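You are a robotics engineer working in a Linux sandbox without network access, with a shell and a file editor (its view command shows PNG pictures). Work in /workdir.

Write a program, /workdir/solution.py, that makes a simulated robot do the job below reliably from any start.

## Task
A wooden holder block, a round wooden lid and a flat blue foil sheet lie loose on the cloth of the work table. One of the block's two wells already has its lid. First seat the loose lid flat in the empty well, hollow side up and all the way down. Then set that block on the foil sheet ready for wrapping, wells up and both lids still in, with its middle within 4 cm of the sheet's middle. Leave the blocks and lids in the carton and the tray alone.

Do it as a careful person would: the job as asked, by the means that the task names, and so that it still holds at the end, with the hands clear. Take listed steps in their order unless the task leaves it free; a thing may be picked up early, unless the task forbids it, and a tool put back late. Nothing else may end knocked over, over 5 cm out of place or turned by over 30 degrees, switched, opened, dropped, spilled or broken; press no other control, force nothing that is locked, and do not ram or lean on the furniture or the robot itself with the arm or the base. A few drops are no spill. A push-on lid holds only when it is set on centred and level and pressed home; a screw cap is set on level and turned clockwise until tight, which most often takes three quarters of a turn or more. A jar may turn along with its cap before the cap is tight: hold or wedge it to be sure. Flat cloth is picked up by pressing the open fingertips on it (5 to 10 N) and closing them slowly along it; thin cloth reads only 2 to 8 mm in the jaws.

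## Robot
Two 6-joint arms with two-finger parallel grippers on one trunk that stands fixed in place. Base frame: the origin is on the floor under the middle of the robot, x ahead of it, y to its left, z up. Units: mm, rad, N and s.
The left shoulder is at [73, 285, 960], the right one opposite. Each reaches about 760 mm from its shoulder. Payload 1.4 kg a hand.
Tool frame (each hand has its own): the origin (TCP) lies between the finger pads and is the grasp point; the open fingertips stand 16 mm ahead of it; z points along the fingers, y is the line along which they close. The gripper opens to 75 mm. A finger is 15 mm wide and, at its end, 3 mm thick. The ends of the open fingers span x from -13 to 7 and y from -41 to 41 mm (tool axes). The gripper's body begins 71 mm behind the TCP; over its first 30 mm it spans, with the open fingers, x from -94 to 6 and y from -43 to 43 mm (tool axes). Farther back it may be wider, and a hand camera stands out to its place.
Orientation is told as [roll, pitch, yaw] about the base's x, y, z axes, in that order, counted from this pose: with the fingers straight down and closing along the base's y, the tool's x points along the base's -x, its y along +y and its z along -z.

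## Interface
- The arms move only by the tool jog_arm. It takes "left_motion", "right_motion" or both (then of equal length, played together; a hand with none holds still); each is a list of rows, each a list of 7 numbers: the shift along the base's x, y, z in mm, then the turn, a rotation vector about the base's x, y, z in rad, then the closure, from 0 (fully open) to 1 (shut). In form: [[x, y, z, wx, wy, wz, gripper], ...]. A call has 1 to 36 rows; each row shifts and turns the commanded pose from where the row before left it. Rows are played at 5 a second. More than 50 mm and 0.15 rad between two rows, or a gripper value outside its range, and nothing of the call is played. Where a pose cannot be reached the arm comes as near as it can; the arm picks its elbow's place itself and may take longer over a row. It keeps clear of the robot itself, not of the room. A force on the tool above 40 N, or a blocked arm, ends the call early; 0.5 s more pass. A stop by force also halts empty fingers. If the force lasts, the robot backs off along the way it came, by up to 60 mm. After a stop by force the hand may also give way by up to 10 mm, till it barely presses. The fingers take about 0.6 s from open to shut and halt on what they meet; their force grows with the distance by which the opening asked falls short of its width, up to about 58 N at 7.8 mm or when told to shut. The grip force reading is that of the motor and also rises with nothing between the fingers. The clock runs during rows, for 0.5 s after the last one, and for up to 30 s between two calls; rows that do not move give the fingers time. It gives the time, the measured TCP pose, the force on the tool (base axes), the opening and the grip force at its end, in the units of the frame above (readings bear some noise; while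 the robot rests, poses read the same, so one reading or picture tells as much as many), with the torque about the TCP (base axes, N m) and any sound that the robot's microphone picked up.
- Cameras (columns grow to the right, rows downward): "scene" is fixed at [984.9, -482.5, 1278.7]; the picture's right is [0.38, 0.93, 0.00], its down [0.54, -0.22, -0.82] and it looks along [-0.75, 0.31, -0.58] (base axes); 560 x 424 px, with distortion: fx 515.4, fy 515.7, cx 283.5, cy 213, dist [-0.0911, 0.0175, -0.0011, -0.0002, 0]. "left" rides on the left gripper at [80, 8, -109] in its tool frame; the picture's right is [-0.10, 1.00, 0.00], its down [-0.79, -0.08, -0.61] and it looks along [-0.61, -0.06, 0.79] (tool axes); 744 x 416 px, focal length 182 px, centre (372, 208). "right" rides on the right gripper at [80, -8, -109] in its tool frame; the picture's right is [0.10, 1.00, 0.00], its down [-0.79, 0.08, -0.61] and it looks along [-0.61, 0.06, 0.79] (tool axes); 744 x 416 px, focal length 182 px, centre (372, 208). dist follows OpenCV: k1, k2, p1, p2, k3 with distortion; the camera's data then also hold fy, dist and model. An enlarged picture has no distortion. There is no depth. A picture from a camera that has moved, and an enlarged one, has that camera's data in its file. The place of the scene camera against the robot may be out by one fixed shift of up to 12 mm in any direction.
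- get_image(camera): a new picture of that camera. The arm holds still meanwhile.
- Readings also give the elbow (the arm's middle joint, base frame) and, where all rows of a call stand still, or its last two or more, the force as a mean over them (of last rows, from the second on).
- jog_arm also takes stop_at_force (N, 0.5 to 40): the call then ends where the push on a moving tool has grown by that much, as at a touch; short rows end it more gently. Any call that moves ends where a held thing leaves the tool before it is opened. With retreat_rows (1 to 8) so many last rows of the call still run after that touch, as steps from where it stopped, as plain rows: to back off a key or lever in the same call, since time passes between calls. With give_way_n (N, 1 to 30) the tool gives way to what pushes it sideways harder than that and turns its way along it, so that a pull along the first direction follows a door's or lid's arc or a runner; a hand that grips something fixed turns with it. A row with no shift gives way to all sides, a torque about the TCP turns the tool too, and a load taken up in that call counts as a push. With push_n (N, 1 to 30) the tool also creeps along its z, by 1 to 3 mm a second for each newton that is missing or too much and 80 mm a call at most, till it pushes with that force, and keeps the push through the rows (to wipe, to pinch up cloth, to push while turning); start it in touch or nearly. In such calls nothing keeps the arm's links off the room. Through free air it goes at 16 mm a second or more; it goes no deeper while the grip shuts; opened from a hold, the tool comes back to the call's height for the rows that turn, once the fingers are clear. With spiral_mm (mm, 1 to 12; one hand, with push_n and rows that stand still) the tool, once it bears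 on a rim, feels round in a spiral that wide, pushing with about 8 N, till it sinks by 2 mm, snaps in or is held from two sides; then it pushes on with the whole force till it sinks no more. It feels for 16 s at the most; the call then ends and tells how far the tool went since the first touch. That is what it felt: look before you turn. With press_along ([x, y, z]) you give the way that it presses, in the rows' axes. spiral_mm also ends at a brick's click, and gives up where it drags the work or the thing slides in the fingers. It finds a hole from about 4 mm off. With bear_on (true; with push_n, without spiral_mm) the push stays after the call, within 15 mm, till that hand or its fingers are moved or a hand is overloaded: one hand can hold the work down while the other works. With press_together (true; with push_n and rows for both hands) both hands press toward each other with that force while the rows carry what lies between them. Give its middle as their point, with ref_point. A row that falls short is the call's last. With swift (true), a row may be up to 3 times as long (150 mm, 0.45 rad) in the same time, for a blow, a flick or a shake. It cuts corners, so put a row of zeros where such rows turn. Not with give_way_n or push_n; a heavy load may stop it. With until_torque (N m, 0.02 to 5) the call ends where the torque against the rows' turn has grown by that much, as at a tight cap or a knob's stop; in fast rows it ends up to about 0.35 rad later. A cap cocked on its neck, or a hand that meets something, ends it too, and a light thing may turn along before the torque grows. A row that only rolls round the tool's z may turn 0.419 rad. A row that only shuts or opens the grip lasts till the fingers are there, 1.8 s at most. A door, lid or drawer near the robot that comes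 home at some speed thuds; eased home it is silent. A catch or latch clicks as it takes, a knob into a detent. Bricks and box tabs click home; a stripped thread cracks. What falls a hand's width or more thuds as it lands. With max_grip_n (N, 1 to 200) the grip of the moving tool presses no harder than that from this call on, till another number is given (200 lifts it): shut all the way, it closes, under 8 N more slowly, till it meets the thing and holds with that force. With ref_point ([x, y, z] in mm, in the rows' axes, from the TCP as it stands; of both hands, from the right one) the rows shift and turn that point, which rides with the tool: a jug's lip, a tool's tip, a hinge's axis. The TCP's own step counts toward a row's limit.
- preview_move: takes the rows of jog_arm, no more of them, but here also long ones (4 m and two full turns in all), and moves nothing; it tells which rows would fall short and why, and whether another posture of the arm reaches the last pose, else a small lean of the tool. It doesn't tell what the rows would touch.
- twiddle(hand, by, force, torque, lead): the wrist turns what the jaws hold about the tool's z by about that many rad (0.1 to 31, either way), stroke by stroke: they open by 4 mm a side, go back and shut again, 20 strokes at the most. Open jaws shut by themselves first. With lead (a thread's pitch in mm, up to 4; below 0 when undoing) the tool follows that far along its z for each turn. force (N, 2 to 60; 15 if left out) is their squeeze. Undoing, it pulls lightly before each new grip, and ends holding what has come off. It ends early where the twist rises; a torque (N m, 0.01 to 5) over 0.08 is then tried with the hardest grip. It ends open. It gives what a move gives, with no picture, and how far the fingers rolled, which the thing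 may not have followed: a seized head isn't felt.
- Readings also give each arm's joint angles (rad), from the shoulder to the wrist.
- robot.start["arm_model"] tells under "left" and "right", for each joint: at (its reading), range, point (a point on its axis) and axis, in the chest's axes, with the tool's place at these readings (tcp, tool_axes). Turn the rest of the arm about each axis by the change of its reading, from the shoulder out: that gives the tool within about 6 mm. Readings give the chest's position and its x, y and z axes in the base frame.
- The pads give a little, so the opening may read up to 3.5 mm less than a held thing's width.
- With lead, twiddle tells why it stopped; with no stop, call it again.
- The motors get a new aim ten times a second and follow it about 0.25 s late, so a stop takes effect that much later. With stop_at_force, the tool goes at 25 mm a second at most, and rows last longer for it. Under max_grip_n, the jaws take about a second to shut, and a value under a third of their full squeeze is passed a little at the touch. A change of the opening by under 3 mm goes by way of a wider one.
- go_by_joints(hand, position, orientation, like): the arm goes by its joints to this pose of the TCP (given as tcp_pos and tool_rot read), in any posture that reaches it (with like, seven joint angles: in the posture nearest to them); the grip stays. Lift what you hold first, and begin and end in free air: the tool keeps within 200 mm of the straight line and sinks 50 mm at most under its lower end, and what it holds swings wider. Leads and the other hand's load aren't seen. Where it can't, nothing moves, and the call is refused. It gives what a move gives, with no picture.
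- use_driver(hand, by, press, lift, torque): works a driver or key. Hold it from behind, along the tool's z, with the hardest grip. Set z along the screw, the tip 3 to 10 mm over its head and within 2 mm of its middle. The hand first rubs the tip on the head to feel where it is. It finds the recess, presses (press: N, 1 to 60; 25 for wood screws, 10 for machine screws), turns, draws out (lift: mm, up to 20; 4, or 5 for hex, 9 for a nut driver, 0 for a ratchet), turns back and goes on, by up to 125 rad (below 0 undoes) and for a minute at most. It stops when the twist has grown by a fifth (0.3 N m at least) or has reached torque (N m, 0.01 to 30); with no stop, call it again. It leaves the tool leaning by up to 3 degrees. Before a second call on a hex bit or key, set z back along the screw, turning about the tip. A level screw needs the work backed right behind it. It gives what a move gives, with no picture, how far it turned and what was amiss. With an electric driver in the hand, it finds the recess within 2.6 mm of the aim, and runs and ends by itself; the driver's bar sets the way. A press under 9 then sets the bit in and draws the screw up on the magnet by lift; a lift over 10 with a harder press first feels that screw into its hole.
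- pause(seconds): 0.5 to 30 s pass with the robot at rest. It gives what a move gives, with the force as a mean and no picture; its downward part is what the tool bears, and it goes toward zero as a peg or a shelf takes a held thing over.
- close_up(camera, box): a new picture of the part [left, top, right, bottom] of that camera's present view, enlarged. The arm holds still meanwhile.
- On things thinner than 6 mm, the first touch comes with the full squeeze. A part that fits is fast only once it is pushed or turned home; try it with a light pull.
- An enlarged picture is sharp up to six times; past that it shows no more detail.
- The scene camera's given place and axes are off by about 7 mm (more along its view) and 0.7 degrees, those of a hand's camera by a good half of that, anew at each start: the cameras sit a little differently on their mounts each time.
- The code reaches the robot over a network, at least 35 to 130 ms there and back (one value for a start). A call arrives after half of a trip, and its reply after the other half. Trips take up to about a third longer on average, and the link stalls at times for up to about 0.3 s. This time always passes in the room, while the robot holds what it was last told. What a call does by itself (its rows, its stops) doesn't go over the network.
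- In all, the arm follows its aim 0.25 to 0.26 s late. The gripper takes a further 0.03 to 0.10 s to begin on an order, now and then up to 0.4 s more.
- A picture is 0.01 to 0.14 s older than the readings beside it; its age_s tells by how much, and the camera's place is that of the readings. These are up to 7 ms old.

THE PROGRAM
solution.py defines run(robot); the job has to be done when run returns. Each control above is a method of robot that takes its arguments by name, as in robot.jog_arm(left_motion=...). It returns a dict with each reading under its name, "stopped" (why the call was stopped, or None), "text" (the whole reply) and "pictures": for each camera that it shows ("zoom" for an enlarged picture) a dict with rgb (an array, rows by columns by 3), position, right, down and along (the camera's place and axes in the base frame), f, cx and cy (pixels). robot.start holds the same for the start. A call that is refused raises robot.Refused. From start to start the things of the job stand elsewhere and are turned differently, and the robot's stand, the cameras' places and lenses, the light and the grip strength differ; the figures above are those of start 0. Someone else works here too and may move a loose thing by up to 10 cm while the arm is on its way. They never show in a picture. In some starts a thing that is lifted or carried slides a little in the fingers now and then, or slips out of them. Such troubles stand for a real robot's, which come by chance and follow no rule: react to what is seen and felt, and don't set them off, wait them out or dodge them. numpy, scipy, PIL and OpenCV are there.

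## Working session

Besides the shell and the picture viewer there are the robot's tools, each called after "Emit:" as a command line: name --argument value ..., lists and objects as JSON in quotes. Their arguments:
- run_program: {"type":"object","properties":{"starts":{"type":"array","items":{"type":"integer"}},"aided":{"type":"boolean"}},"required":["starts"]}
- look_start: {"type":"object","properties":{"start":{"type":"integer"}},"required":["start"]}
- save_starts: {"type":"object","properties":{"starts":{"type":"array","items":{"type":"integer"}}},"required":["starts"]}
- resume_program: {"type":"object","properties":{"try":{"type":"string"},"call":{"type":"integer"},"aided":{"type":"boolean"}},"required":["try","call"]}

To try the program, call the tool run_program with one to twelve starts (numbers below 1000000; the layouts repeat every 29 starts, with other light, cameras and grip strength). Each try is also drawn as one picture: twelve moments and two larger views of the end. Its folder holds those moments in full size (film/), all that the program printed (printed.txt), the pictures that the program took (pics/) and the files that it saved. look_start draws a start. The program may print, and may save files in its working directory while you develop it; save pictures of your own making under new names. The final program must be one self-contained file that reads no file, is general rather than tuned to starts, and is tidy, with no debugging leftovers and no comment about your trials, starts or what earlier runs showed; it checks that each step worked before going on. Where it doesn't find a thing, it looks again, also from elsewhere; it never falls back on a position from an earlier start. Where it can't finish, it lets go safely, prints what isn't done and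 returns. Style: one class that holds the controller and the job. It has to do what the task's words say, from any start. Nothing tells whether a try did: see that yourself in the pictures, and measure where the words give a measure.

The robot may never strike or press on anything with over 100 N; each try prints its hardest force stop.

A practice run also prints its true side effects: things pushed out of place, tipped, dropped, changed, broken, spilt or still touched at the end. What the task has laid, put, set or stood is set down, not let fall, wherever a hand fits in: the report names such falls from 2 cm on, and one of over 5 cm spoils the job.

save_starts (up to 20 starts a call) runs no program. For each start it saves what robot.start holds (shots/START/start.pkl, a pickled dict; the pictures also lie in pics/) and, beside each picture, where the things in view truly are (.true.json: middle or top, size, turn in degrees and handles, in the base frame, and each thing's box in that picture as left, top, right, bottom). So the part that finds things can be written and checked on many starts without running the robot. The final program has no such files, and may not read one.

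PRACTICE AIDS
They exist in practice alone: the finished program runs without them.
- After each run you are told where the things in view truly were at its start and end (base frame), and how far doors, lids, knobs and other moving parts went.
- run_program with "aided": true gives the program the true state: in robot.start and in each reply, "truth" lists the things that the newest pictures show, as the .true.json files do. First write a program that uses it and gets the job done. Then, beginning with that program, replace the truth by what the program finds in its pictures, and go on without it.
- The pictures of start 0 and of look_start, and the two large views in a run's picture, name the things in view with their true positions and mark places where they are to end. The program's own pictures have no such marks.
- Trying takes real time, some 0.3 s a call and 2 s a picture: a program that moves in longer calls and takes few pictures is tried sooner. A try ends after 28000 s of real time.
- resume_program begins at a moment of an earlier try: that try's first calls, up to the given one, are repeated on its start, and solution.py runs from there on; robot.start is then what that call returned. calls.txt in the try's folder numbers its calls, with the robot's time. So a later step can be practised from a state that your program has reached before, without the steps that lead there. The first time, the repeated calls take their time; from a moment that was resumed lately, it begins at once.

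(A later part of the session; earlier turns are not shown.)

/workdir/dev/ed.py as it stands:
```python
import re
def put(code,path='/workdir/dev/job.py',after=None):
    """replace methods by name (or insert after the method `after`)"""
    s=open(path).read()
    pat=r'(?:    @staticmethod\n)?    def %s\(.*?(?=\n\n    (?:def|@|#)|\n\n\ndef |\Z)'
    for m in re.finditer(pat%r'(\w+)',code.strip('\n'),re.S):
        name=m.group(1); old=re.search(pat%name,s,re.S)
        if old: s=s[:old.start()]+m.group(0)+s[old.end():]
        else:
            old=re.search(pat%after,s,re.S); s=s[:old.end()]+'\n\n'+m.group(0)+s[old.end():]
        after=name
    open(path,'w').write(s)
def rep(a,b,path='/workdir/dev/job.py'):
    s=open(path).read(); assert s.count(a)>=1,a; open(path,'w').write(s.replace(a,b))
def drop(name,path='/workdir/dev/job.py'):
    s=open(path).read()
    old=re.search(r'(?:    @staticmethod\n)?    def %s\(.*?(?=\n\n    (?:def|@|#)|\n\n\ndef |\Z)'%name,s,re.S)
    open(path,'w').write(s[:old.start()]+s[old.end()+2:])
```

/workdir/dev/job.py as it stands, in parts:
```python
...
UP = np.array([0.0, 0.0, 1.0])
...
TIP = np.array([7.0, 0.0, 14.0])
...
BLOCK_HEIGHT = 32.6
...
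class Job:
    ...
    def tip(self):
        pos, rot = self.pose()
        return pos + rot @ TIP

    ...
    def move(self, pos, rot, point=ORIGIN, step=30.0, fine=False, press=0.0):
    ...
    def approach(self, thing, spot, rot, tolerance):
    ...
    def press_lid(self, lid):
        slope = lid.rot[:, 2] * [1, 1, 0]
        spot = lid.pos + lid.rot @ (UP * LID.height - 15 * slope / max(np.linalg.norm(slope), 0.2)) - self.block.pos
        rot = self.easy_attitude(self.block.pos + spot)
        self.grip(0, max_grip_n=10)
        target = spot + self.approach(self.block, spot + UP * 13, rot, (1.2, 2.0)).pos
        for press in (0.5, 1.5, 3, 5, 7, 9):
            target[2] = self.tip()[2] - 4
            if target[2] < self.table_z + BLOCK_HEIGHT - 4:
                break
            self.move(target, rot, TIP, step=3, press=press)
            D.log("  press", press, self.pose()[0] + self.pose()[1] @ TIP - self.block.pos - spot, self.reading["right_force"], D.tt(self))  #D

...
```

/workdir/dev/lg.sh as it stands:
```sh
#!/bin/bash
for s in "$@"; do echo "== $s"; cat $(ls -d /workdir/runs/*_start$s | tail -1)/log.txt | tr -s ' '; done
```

```bash
cd /workdir && sed -n 322,378p dev/job.py; ls runs | tail -20
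```

```text
        return pixels[order], thing.shape.body[order]

    @staticmethod
    def depth_in(outline, pixels):
        return np.array([cv2.pointPolygonTest(outline, (float(u), float(v)), True) for u, v in pixels])

    def model_edges(self, view, thing, hidden_by):
        outline, loop = self.outline(view, thing)
        points, normals, kinds = [], [], []
        for kind, (loop, sign) in enumerate([(loop, 1)] + thing.shape.rims):
            loop = np.vstack([loop, loop[:1]])
            pixels = self.project(view, loop @ thing.rot.T + thing.pos)
            sides = np.diff(pixels, axis=0)
            lengths = np.linalg.norm(sides, axis=1) + 1e-9
            run, count = np.r_[0, np.cumsum(lengths)], 45 if kind else 90
            at = (np.arange(count) + 0.5) * run[-1] / count
            i = np.searchsorted(run, at) - 1
            normal = np.c_[sides[i, 1], -sides[i, 0]] / lengths[i, None]
            points.append(loop[i] + (loop[i + 1] - loop[i]) * ((at - run[i]) / lengths[i])[:, None])
            normals.append(normal * sign * np.sign(np.sum(normal * (pixels[i] - pixels.mean(0)))))
            kinds.append(np.full(count, kind))
        points, normals, kinds = np.vstack(points), np.vstack(normals), np.concatenate(kinds)
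        pixels, scale = self.project(view, points @ thing.rot.T + thing.pos), self.scale(view, thing.pos)
        keep = (kinds == 0) | (self.depth_in(outline, pixels) > 1.2 * scale)
        keep &= ((pixels > 3) & (pixels < view.size - 4)).all(1)
        if hidden_by:
            keep &= self.depth_in(self.outline(view, hidden_by)[0], pixels) < -1.2 * scale
        return points[keep], normals[keep], kinds[keep], pixels[keep]

    def fit(self, view, guess, hidden_by=None, coarse=False):
        thing = Record(shape=guess.shape, pos=guess.pos, rot=guess.rot, score=0.0, seen_by=view.name)
        fingers = cv2.dilate(np.float32(view.dark), np.ones((5, 5)))
        prior = np.repeat([1 / 50 ** 2, 1 / 0.1 ** 2], 3)
        for reach in (9, 5, 3, 2, 1.2, 0.8) if coarse else (4, 3, 2, 1.2, 0.8):
            points, normals, kinds, pixels = self.model_edges(view, thing, hidden_by)
            if len(points) < 30:
                return thing
            scale = self.scale(view, thing.pos)
            span = max(3, int(reach * scale))
            steps = np.arange(-span - 2.0, span + 3)
            lines = pixels[:, None] + steps[None, :, None] * normals[:, None]
            if reach > 4:
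                profile = (kinds[:, None] == 0) * self.sample(view.wood, lines)
            else:
                profile = np.where(kinds[:, None] == 0, self.sample(view.tint, lines), self.sample(view.light, lines))
            fall = (profile[:, :-2] - profile[:, 2:]) / 2
            before, at, after = fall[:, :-2], fall[:, 1:-1], fall[:, 2:]
            usable = (at >= before) & (at > after)
            usable &= (kinds[:, None] == 0) | (self.sample(fingers, lines)[:, 2:-2] < 0.5)
            merit = at * usable * np.exp(-0.5 * (steps[2:-2] / span) ** 2)
            pick = np.arange(len(points)), merit.argmax(1)
            before, at, after = before[pick], at[pick], after[pick]
            offset = steps[2:-2][pick[1]] + np.clip((before - after) / (2 * (before - 2 * at + after) - 1e-9), -0.5, 0.5)
            edge, seen = pixels + offset[:, None] * normals, merit[pick] > 0.006
            for tolerance in reach * np.array([0.5, 0.5, 0.25, 0.25, 0.25]):
                arms = points @ thing.rot.T
                local = (arms + thing.pos - view.pos) @ view.axes.T
042_start41
042_start42
042_start43
042_start44
043_start40
043_start45
043_start46
043_start47
044_start48
044_start49
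044_start50
044_start51
044_start52
044_start53
045_start48
045_start52
045_start54
045_start55
045_start56
045_start57
```

```bash
cd /workdir && for d in runs/045*; do echo $d; grep -h -E "lid\?|open [01]" $d/log.txt | tr -s ' ' | tail -8; done
```

```text
runs/045_start48
c76 open 1.00
c76 lid? [21.1 0.4 14. 5.7 0. ] h16.0 0.90
c76 open 1.00
c76 lid? [-21.9 -0.4 12. 0. 5.7] h13.8 0.95
c112 open 1.00
c112 lid? [21.9 -0.4 15. 0. 0. ] h15.0 0.96
c112 open 1.00
c112 lid? [-21.1 -0.4 12. 0. -5.7] h13.9 0.91
runs/045_start52
c121 lid? [21.9 -0.4 12. 0. 0. ] h12.0 0.94
c121 open 1.00
c121 lid? [-21.1 -0.4 13. 0. 0. ] h13.0 0.94
c149 open 126.7 [ 469.8 -438.9 766. ] lid[473, -412, 741]t0 ock[473, -433, 737]t0 T0
c154 open 1.00
c154 lid? [21.1 0.4 11. 5.7 5.7] h13.7 0.92
c154 open 1.00
c154 lid? [-21.9 0.4 12. 5.7 0. ] h13.9 0.84
runs/045_start54
c104 open 0.84
c104 lid? [21.1 -0.4 17. 71.8 71.8] h33.5 0.08
c104 open 1.00
c104 lid? [-21.1 -0.4 14. 0. 0. ] h14.1 0.95
c119 open 0.83
c119 lid? [21.1 -0.4 17. 71.8 71.8] h33.5 0.08
c119 open 1.00
c119 lid? [-21.9 -0.4 12. 0. 5.7] h13.9 0.97
runs/045_start55
c72 open 1.00
c72 lid? [21.9 -0.4 14. 0. 0. ] h14.0 0.98
c72 open 1.00
c72 lid? [-21.9 0.4 15. 0. 0. ] h15.0 0.98
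c103 open 1.00
c103 lid? [21.9 -0.4 13. 0. 0. ] h13.0 0.99
c103 open 1.00
c103 lid? [-21.9 0.4 15. 0. 0. ] h15.0 0.99
runs/045_start56
c46 open 1.00
c46 lid? [21.1 -0.4 14. 0. 0. ] h14.0 0.67
c46 open 1.00
c46 lid? [-21.9 -0.4 14. 0. 0. ] h14.0 0.85
c78 open 1.00
c78 lid? [21.1 -0.4 14. 0. 0. ] h14.1 0.95
c78 open 1.00
c78 lid? [-21.9 -0.4 13. 0. 0. ] h12.9 0.94
runs/045_start57
c43 open 1.00
c43 lid? [21.1 -0.4 11. 0. 5.7] h12.9 0.74
c43 open 1.00
c43 lid? [-21.9 -0.4 14. 0. 0. ] h14.0 0.82
c74 open 1.00
c74 lid? [21.1 0.4 13. 0. -5.7] h14.9 0.86
c74 open 1.00
c74 lid? [-21.1 0.4 15. 0. 0. ] h15.0 0.78
```

```bash
cd /workdir && dev/lg.sh 54 | cut -c1-200 | sed -n 1,70p
```

```text
== 54
c3 search block scene [ 570. -246. 720.] 0.91
c4 found [ 567.6 -245.6 720.2] 1.00
tips [8.1 1.7 7.9] [3.4 3.8] 0.86
c9 block [ 565.8 -246.3 724.9] [0.1 0.1] 0.89 seen [ 567.6 -245.6 720.2] lid[609, -82, 725]t0 ock[565, -250, 736]t0 T0
c9 open 1.00
c9 lid? [21.9 0.4 17. 17.6 58.7] h30.9 0.07
c9 open 1.00
c9 lid? [-21.9 -0.4 12. 0. 5.7] h13.9 0.96
c10 search lid scene [610. -78. 724.7] 0.90
c11 found [608.8 -79.2 722.9] 1.00
c11 plan tilt 0.55 swing 0.00
c13 hollow 1.00
c13 plan tilt 0.55 swing 0.00
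c15 miss [ -4.6 4.9 -68.3] 1.00
c17 miss [ 2. -0.9 -18.1] 0.99
c19 miss [ 1.5 -0.9 -4.3] 0.94
c21 miss [ 0.2 -0.9 -0.8] 0.96
c23 load [ 8.4 0.1 22.3] [0.6 0.4] 0.88 36.7
c23 taken [-2.9 -1.3 7.8] lid[609, -82, 726]t1 ock[565, -250, 736]t0 T0
c26 load [ 8.2 0.1 22.5] [0.8 0.6] 0.86 36.7
c28 miss [-0.4 7. -8.1] 0.93
c30 miss [-1.3 3.1 -1. ] 0.91
c32 miss [2.7 0.4 1.9] 0.90
c34 miss [-1.6 0.3 -0.8] 0.92
c36 miss [0.2 0.2 0. ] 0.93
c38 open 32.9 [ 560.6 -215.6 786.4] lid[565, -226, 753]t51 ock[565, -250, 736]t0 T0
c39 open 33.9 [ 560.6 -215.6 786.4] lid[565, -226, 753]t51 ock[565, -250, 736]t0 T0
c39 dropped [1.6 9.5 2. ] lid[565, -226, 753]t51 ock[565, -250, 736]t0 T0
c44 block [ 565.4 -249.1 723.4] [ 0.2 -0.1] 0.85 seen [ 564. -245.6 728.6] lid[565, -226, 753]t51 ock[565, -250, 736]t0 T0
c44 open 0.66
c44 lid? [ 21.1 -0.4 16. -71.8 71.8] h32.6 0.85
c44 lid? [16.5 1. 32.6 0. 0. ] h32.6 0.39
c44 open 1.00
c44 lid? [-21.1 -0.4 12. 0. -5.7] h13.9 0.94
c46 miss [ 10.5 7.6 -26.8] 0.90
c48 miss [-0.6 4.9 -7.5] 0.90
c50 miss [-0.9 0.1 -0.9] 0.91
c51 press 0.5 [ 0.2 -0.5 9.8] [-1.7, -0.9, 1.7] lid[565, -226, 753]t51 ock[565, -250, 736]t0 T0
c52 press 1.5 [-3.7 -0.6 -1.2] [1.7, 0.1, 1.9] lid[565, -226, 753]t51 ock[565, -250, 736]t0 T0
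c53 press 3 [ -5.6 -1.5 -15.5] [-0.9, -0.1, 1.1] lid[565, -226, 753]t51 ock[565, -250, 736]t0 T0
c54 press 5 [-11.3 -1.8 -35.6] [0.8, -0.4, 2.7] lid[565, -225, 755]t76 ock[565, -247, 736]t0 T0
c59 block [ 563.2 -247.1 723.2] [ 0.1 -0.1] 0.87 seen [ 565.4 -245.8 724.4] lid[561, -230, 754]t90 ock[563, -248, 736]t0 T0
c59 open 0.83
c59 lid? [21.1 0.4 19. 58.7 58.7] h34.7 0.09
c59 open 1.00
c59 lid? [-21.9 -0.4 12. 0. 5.7] h13.9 0.93
c60 search lid scene [696. 138. 723.3] 0.39
c61 search lid right [698. 66. 723.3] 0.33
c63 search lid scene [696. 138. 723.3] 0.38
c64 search lid right [698. 74. 723.3] 0.36
c66 search lid scene [696. 138. 723.3] 0.39
c67 search lid right [696. 52. 723.3] 0.35
c69 search lid scene [696. 138. 723.3] 0.39
c70 search lid right [690. 62. 723.3] 0.32
Setback: the lid is not to be seen
c70 lid[561, -230, 754]t90 ock[563, -248, 736]t0 T0
c74 block [ 563. -247.5 723.9] [0.1 0.1] 0.86 seen [ 563.2 -247.1 723.2] lid[561, -230, 754]t90 ock[563, -248, 736]t0 T0
c74 open 0.86
c74 lid? [21.1 0.4 21. 71.8 48. ] h36.8 0.09
c74 open 1.00
c74 lid? [-21.9 -0.4 12. 0. 5.7] h13.9 0.97
c75 search lid scene [696. 138. 723.8] 0.38
c76 search lid right [696. 64. 723.8] 0.32
c78 search lid scene [696. 138. 723.8] 0.38
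c79 search lid right [696. 72. 723.8] 0.36
c81 search lid scene [696. 138. 723.8] 0.39
c82 search lid right [696. 52. 723.8] 0.33
c84 search lid scene [696. 138. 723.8] 0.39
c85 search lid right [690. 64. 723.8] 0.31
```

```bash
cd /workdir && cp dev/job.py dev/job_v3.py && PYTHONPATH=dev python3 - <<'E'
from ed import *
rep('''        target = spot + self.approach(self.block, spot + UP * 13, rot, (1.2, 2.0)).pos
        for press in (0.5, 1.5, 3, 5, 7, 9):
            target[2] = self.tip()[2] - 4
            if target[2] < self.table_z + BLOCK_HEIGHT - 4:
                break
            self.move(target, rot, TIP, step=3, press=press)
''','''        target = spot + self.approach(self.block, spot + UP * 10, rot, (1.2, 2.0)).pos
        press = 0.1
        for _ in range(20):
            z = self.tip()[2]
            if z < self.table_z + BLOCK_HEIGHT or press > 10:
                return
            self.move(np.r_[target[:2], z - 3], rot, TIP, step=3, press=press)
            press = press + 1.5 if self.tip()[2] > z - 1 else 0.1
''')
E
echo "5 14 2" > dev/JAM; cp dev/job.py solution.py; grep -n "def press_lid" -A16 dev/job.py
```

```text
763:    def press_lid(self, lid):
764-        slope = lid.rot[:, 2] * [1, 1, 0]
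765-        spot = lid.pos + lid.rot @ (UP * LID.height - 15 * slope / max(np.linalg.norm(slope), 0.2)) - self.block.pos
766-        rot = self.easy_attitude(self.block.pos + spot)
767-        self.grip(0, max_grip_n=10)
768-        target = spot + self.approach(self.block, spot + UP * 10, rot, (1.2, 2.0)).pos
769-        press = 0.1
770-        for _ in range(20):
771-            z = self.tip()[2]
772-            if z < self.table_z + BLOCK_HEIGHT or press > 10:
773-                return
774-            self.move(np.r_[target[:2], z - 3], rot, TIP, step=3, press=press)
775-            press = press + 1.5 if self.tip()[2] > z - 1 else 0.1
776-            D.log("  press", press, self.pose()[0] + self.pose()[1] @ TIP - self.block.pos - spot, self.reading["right_force"], D.tt(self))  #D
777-
778-    def pick_up_block(self, foil):
779-        bearing = self.bearing(self.block.pos)
```

Emit:
run_program --starts '[54,48,52,55,49,50]' --aided true

```text
start 54: the program ran to its end; ended at 117 s after 118 calls; force stops 0; side effects: none; picture: runs/046_start54/film.png
truly, at the start (base frame, mm): round wooden lid middle [609.0, -82.0, 725.0], turned -91.0 degrees; block top [565.0, -229.0, 735.0], turned -90.0 degrees; wooden holder block middle [565.0, -250.0, 736.0], turned -90.0 degrees; foil wrapping sheet middle [515.0, -440.0, 721.0], its own corners [[430.0, -355.0, 720.0], [441.0, -531.0, 722.0], [599.0, -525.0, 720.0], [590.0, -346.0, 720.0]], 100% lying open; round wooden lid middle [565.0, -272.0, 740.0], turned -90.0 degrees; foil wrapping sheet middle [510.0, 700.0, 721.0], its own corners [[438.0, 795.0, 721.0], [425.0, 616.0, 720.0], [584.0, 605.0, 720.0], [595.0, 783.0, 721.0]], 100% lying open; wooden holder block middle [735.0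, 225.0, 741.0], turned -82.0 degrees; square unfinished wooden box middle [828.0, 408.0, 806.0], turned -90.0 degrees; tape strip middle [686.0, -535.0, 786.0], turned -91.0 degrees
truly, at the end (base frame, mm): round wooden lid middle [525.0, -411.0, 741.0], turned -125.0 degrees; block top [525.0, -410.0, 735.0], turned -90.0 degrees; wooden holder block middle [525.0, -432.0, 737.0], turned -90.0 degrees; foil wrapping sheet middle [515.0, -440.0, 721.0], its own corners [[430.0, -355.0, 720.0], [441.0, -532.0, 721.0], [600.0, -525.0, 720.0], [590.0, -346.0, 720.0]], 100% lying open; round wooden lid middle [525.0, -453.0, 741.0], turned -90.0 degrees
truly, parts that move: tape roll turns from 0 (shut) to 360 (open) degrees: 0 at the start, 0 to 0 on the way, 0 at the end; gift box lid turns from 0 (shut) to 100 (open) degrees: -0 at the start, -0 to -0 on the way, -0 at the end; near storage box clip turns from 0 (shut) to 70 (open) degrees: 0 at the start, 0 to 0 on the way, 0 at the end
Setback: the lid is no longer where it was seen|Done: both lids are seated and the block stands in the middle of the f calls 118 t 116.5

start 48: the program ran to its end; ended at 72 s after 76 calls; force stops 0; side effects: none; picture: runs/046_start48/film.png
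truly, at the start (base frame, mm): round wooden lid middle [439.0, -20.0, 725.0], turned -121.0 degrees; block top [465.0, -229.0, 735.0], turned -90.0 degrees; wooden holder block middle [465.0, -250.0, 736.0], turned -90.0 degrees; foil wrapping sheet middle [415.0, -440.0, 721.0], its own corners [[330.0, -355.0, 720.0], [341.0, -531.0, 722.0], [499.0, -525.0, 720.0], [490.0, -346.0, 720.0]], 100% lying open; round wooden lid middle [465.0, -272.0, 740.0], turned -90.0 degrees; tape strip middle [586.0, -535.0, 786.0], turned -91.0 degrees; tape strip middle [585.0, -586.0, 786.0], turned -91.0 degrees; tape roll middle [660.0, -562.0, 782.0], turned to 0.0 degrees (shut 0.0, open 360.0); foil wrapping sheet middle [410.0, 700.0, 721.0], its own corners [[338.0, 795.0, 721.0], [325.0, 616.0, 720.0], [484.0, 605.0, 720.0], [495.0, 783.0, 721.0]], 100% lying open; tape dispenser middle [666.0, -562.0, 756.0], turned -91.0 degrees
truly, at the end (base frame, mm): round wooden lid middle [422.0, -417.0, 741.0], turned -146.0 degrees; block top [422.0, -418.0, 735.0], turned -90.0 degrees; wooden holder block middle [422.0, -439.0, 737.0], turned -90.0 degrees; foil wrapping sheet middle [415.0, -440.0, 721.0], its own corners [[330.0, -355.0, 720.0], [341.0, -532.0, 721.0], [500.0, -525.0, 720.0], [490.0, -346.0, 720.0]], 100% lying open; round wooden lid middle [422.0, -461.0, 741.0], turned -90.0 degrees; tape strip middle [586.0, -535.0, 786.0], turned -91.0 degrees; tape strip middle [585.0, -586.0, 786.0], turned -91.0 degrees
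truly, parts that move: tape roll turns from 0 (shut) to 360 (open) degrees: 0 at the start, 0 to 0 on the way, 0 at the end; gift box lid turns from 0 (shut) to 100 (open) degrees: -0 at the start, -0 to -0 on the way, -0 at the end; near storage box clip turns from 0 (shut) to 70 (open) degrees: 0 at the start, 0 to 0 on the way, 0 at the end
Done: both lids are seated and the block stands in the middle of the f calls 76 t 71.7

start 52: the program ran to its end; ended at 97 s after 109 calls; force stops 0; side effects: none; picture: runs/046_start52/film.png
truly, at the start (base frame, mm): round wooden lid middle [471.0, -118.0, 725.0], turned -141.0 degrees; block top [515.0, -229.0, 735.0], turned -90.0 degrees; wooden holder block middle [515.0, -250.0, 736.0], turned -90.0 degrees; foil wrapping sheet middle [465.0, -440.0, 721.0], its own corners [[380.0, -355.0, 720.0], [391.0, -531.0, 722.0], [549.0, -525.0, 720.0], [540.0, -346.0, 720.0]], 100% lying open; round wooden lid middle [515.0, -272.0, 740.0], turned -90.0 degrees; long unfinished wooden box middle [695.0, 450.0, 749.0], turned -90.0 degrees; foil wrapping sheet middle [460.0, 700.0, 721.0], its own corners [[388.0, 795.0, 721.0], [374.0, 616.0, 720.0], [534.0, 605.0, 720.0], [545.0, 783.0, 721.0]], 100% lying open; square unfinished wooden box middle [778.0, 408.0, 806.0], turned -90.0 degrees; low unfinished wooden box middle [774.0, 508.0, 806.0], turned -90.0 degrees; square unfinished wooden box middle [778.0, 408.0, 751.0], turned -90.0 degrees; low unfinished wooden box middle [774.0, 508.0, 751.0], turned -90.0 degrees; tape strip middle [636.0, -535.0, 786.0], turned -91.0 degrees
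truly, at the end (base frame, mm): round wooden lid middle [477.0, -410.0, 741.0], turned -159.0 degrees; block top [476.0, -409.0, 735.0], turned -91.0 degrees; wooden holder block middle [476.0, -431.0, 737.0], turned -91.0 degrees; foil wrapping sheet middle [465.0, -440.0, 721.0], its own corners [[381.0, -355.0, 720.0], [391.0, -532.0, 721.0], [550.0, -525.0, 720.0], [540.0, -346.0, 720.0]], 100% lying open; round wooden lid middle [475.0, -453.0, 741.0], turned -97.0 degrees; tape strip middle [636.0, -535.0, 786.0], turned -91.0 degrees
truly, parts that move: tape roll turns from 0 (shut) to 360 (open) degrees: 0 at the start, 0 to 0 on the way, 0 at the end; gift box lid turns from 0 (shut) to 100 (open) degrees: -0 at the start, -0 to -0 on the way, -0 at the end; near storage box clip turns from 0 (shut) to 70 (open) degrees: 0 at the start, 0 to 0 on the way, 0 at the end
Done: both lids are seated and the block stands in the middle of the f calls 109 t 96.8

start 55: the program ran to its end; ended at 101 s after 107 calls; force stops 0; side effects: none; picture: runs/046_start55/film.png
truly, at the start (base frame, mm): round wooden lid middle [543.0, -198.0, 725.0], turned 57.0 degrees; block top [465.0, -229.0, 735.0], turned -90.0 degrees; wooden holder block middle [465.0, -250.0, 736.0], turned -90.0 degrees; foil wrapping sheet middle [415.0, -440.0, 721.0], its own corners [[330.0, -355.0, 720.0], [341.0, -531.0, 722.0], [499.0, -525.0, 720.0], [490.0, -346.0, 720.0]], 100% lying open; round wooden lid middle [465.0, -272.0, 740.0], turned -90.0 degrees; tape strip middle [586.0, -535.0, 786.0], turned -91.0 degrees; tape strip middle [585.0, -586.0, 786.0], turned -91.0 degrees; tape roll middle [660.0, -562.0, 782.0], turned to 0.0 degrees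 (shut 0.0, open 360.0); tape dispenser middle [666.0, -562.0, 756.0], turned -91.0 degrees
truly, at the end (base frame, mm): round wooden lid middle [420.0, -416.0, 741.0], turned 54.0 degrees; block top [420.0, -417.0, 735.0], turned -92.0 degrees; wooden holder block middle [420.0, -438.0, 737.0], turned -92.0 degrees; foil wrapping sheet middle [415.0, -440.0, 721.0], its own corners [[330.0, -355.0, 720.0], [341.0, -532.0, 721.0], [500.0, -526.0, 720.0], [490.0, -346.0, 720.0]], 100% lying open; round wooden lid middle [419.0, -460.0, 741.0], turned -91.0 degrees; tape strip middle [586.0, -535.0, 786.0], turned -91.0 degrees; wooden holder block middle [635.0, 225.0, 741.0], turned -82.0 degrees; tape strip middle [585.0, -586.0, 786.0], turned -91.0 degrees
truly, parts that move: tape roll turns from 0 (shut) to 360 (open) degrees: 0 at the start, 0 to 0 on the way, 0 at the end; gift box lid turns from 0 (shut) to 100 (open) degrees: -0 at the start, -0 to -0 on the way, -0 at the end; near storage box clip turns from 0 (shut) to 70 (open) degrees: 0 at the start, 0 to 0 on the way, 0 at the end
Done: both lids are seated and the block stands in the middle of the f calls 107 t 100.8

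start 49: the program ran to its end; ended at 93 s after 109 calls; force stops 0; side effects: none; picture: runs/046_start49/film.png
truly, at the start (base frame, mm): round wooden lid middle [545.0, 49.0, 725.0], turned 86.0 degrees; block top [515.0, -179.0, 735.0], turned -90.0 degrees; wooden holder block middle [515.0, -200.0, 736.0], turned -90.0 degrees; foil wrapping sheet middle [465.0, -390.0, 721.0], its own corners [[380.0, -305.0, 720.0], [391.0, -481.0, 722.0], [549.0, -475.0, 720.0], [540.0, -296.0, 720.0]], 100% lying open; round wooden lid middle [515.0, -222.0, 740.0], turned -90.0 degrees; long unfinished wooden box middle [695.0, 500.0, 749.0], turned -90.0 degrees; wooden holder block middle [685.0, 275.0, 741.0], turned -82.0 degrees; foil wrapping sheet middle [460.0, 750.0, 721.0], its own corners [[388.0, 845.0, 721.0], [374.0, 666.0, 720.0], [534.0, 655.0, 720.0], [545.0, 833.0, 721.0]], 100% lying open; square unfinished wooden box middle [778.0, 458.0, 806.0], turned -90.0 degrees; low unfinished wooden box middle [774.0, 558.0, 806.0], turned -90.0 degrees; square unfinished wooden box middle [778.0, 458.0, 751.0], turned -90.0 degrees; wooden holder block middle [783.0, 361.0, 741.0], turned -178.0 degrees; wooden holder block middle [774.0, 315.0, 741.0], turned -179.0 degrees; low unfinished wooden box middle [774.0, 558.0, 751.0], turned -90.0 degrees
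truly, at the end (base frame, mm): round wooden lid middle [463.0, -365.0, 741.0], turned 64.0 degrees; block top [463.0, -365.0, 735.0], turned -91.0 degrees; wooden holder block middle [462.0, -386.0, 737.0], turned -91.0 degrees; foil wrapping sheet middle [465.0, -390.0, 721.0], its own corners [[380.0, -305.0, 720.0], [391.0, -482.0, 721.0], [550.0, -475.0, 720.0], [540.0, -296.0, 720.0]], 100% lying open; round wooden lid middle [461.0, -408.0, 741.0], turned -98.0 degrees; tape strip middle [636.0, -485.0, 786.0], turned -91.0 degrees; tape strip middle [636.0, -536.0, 786.0], turned -91.0 degrees
truly, parts that move: tape roll turns from 0 (shut) to 360 (open) degrees: 0 at the start, 0 to 0 on the way, 0 at the end; gift box lid turns from 0 (shut) to 100 (open) degrees: -0 at the start, -0 to -0 on the way, -0 at the end
Done: both lids are seated and the block stands in the middle of the f calls 109 t 93.4

start 50: the program ran to its end; ended at 109 s after 121 calls; force stops 0; side effects: none; picture: runs/046_start50/film.png
truly, at the start (base frame, mm): round wooden lid middle [349.0, -135.0, 725.0], turned 63.0 degrees; block top [465.0, -229.0, 735.0], turned -90.0 degrees; wooden holder block middle [465.0, -250.0, 736.0], turned -90.0 degrees; foil wrapping sheet middle [415.0, -440.0, 721.0], its own corners [[330.0, -355.0, 720.0], [341.0, -531.0, 722.0], [499.0, -525.0, 720.0], [490.0, -346.0, 720.0]], 100% lying open; round wooden lid middle [465.0, -272.0, 740.0], turned -90.0 degrees; tape strip middle [586.0, -535.0, 786.0], turned -91.0 degrees; tape strip middle [586.0, -586.0, 786.0], turned -91.0 degrees
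truly, at the end (base frame, mm): round wooden lid middle [425.0, -419.0, 741.0], turned 55.0 degrees; block top [425.0, -418.0, 735.0], turned -91.0 degrees; wooden holder block middle [425.0, -440.0, 737.0], turned -91.0 degrees; foil wrapping sheet middle [415.0, -440.0, 721.0], its own corners [[331.0, -355.0, 720.0], [340.0, -532.0, 721.0], [500.0, -525.0, 720.0], [490.0, -346.0, 720.0]], 100% lying open; round wooden lid middle [424.0, -462.0, 741.0], turned -91.0 degrees; tape strip middle [586.0, -535.0, 786.0], turned -91.0 degrees; tape strip middle [586.0, -586.0, 786.0], turned -91.0 degrees
truly, parts that move: tape roll turns from 0 (shut) to 360 (open) degrees: 0 at the start, 0 to 0 on the way, 0 at the end; gift box lid turns from 0 (shut) to 100 (open) degrees: -0 at the start, -0 to -0 on the way, -0 at the end; near storage box clip turns from 0 (shut) to 70 (open) degrees: 0 at the start, 0 to 0 on the way, 0 at the end
Setback: the lid is no longer where it was seen|Done: both lids are seated and the block stands in the middle of the f calls 121 t 108.7
```

```bash
cd /workdir && for s in 54 48 52 55 49 50; do echo == $s; grep -h -E "press|dropped|Setback" runs/046_start$s/log.txt | tr -s ' ' | cut -c1-150; done
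```

```text
== 54
Setback: the lid is no longer where it was seen
c54 dropped [1.6 9.5 2. ] lid[566, -226, 753]t52 ock[565, -250, 736]t0 T0
c66 press 1.6 [ 2. -0.2 10.7] [0.3, -0.6, 1.7] lid[566, -226, 753]t52 ock[565, -250, 736]t0 T0
c67 press 0.1 [-1.3 -0.2 4.2] [2.2, 0.3, 2.2] lid[566, -226, 753]t51 ock[565, -250, 736]t0 T0
c68 press 0.1 [0.1 0.1 2.5] [-7.4, -0.9, 1.7] lid[565, -228, 750]t33 ock[565, -250, 736]t0 T0
c69 press 0.1 [0.9 0.2 0.9] [0.0, -0.5, 2.4] lid[565, -228, 750]t33 ock[565, -250, 736]t0 T0
c70 press 1.6 [1.4 0.4 1. ] [4.0, 0.7, 1.1] lid[565, -228, 750]t33 ock[565, -250, 736]t0 T0
c71 press 0.1 [-2.6 -1. -7.9] [-0.6, 0.8, 1.6] lid[565, -229, 740]t0 ock[565, -250, 736]t0 T0
c72 press 0.1 [ 0. -0.7 -9.8] [-2.2, -0.3, 1.2] lid[565, -229, 740]t0 ock[565, -250, 736]t0 T0
c73 press 0.1 [ -0.7 -0.3 -12.3] [-2.4, -0.9, 1.1] lid[565, -229, 740]t0 ock[565, -250, 736]t0 T0
c74 press 1.6 [ 3.1 0.4 -11.8] [2.8, -0.2, 1.0] lid[565, -229, 740]t0 ock[565, -250, 736]t0 T0
c75 press 0.1 [ 0.7 -0.2 -14.1] [-2.9, -1.7, -0.4] lid[565, -229, 740]t0 ock[565, -250, 736]t0 T0
c76 press 0.1 [ -1.1 -0.7 -17.4] [-5.1, -1.3, 0.6] lid[565, -229, 740]t0 ock[565, -250, 736]t0 T0
== 48
c35 dropped [-7.9 6.7 2. ] lid[465, -229, 740]t0 ock[465, -250, 736]t0 T0
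== 52
c34 dropped [-7.5 -6.8 2. ] lid[507, -235, 758]t0 ock[515, -250, 736]t0 T0
== 55
c36 dropped [ 6.5 -11.1 2. ] lid[471, -240, 758]t0 ock[465, -250, 736]t0 T0
== 49
c38 dropped [-6.8 7.8 2. ] lid[507, -171, 758]t0 ock[515, -200, 736]t0 T0
== 50
Setback: the lid is no longer where it was seen
c47 dropped [ 3.1 -12.1 2. ] lid[466, -241, 758]t4 ock[465, -250, 736]t0 T0
```

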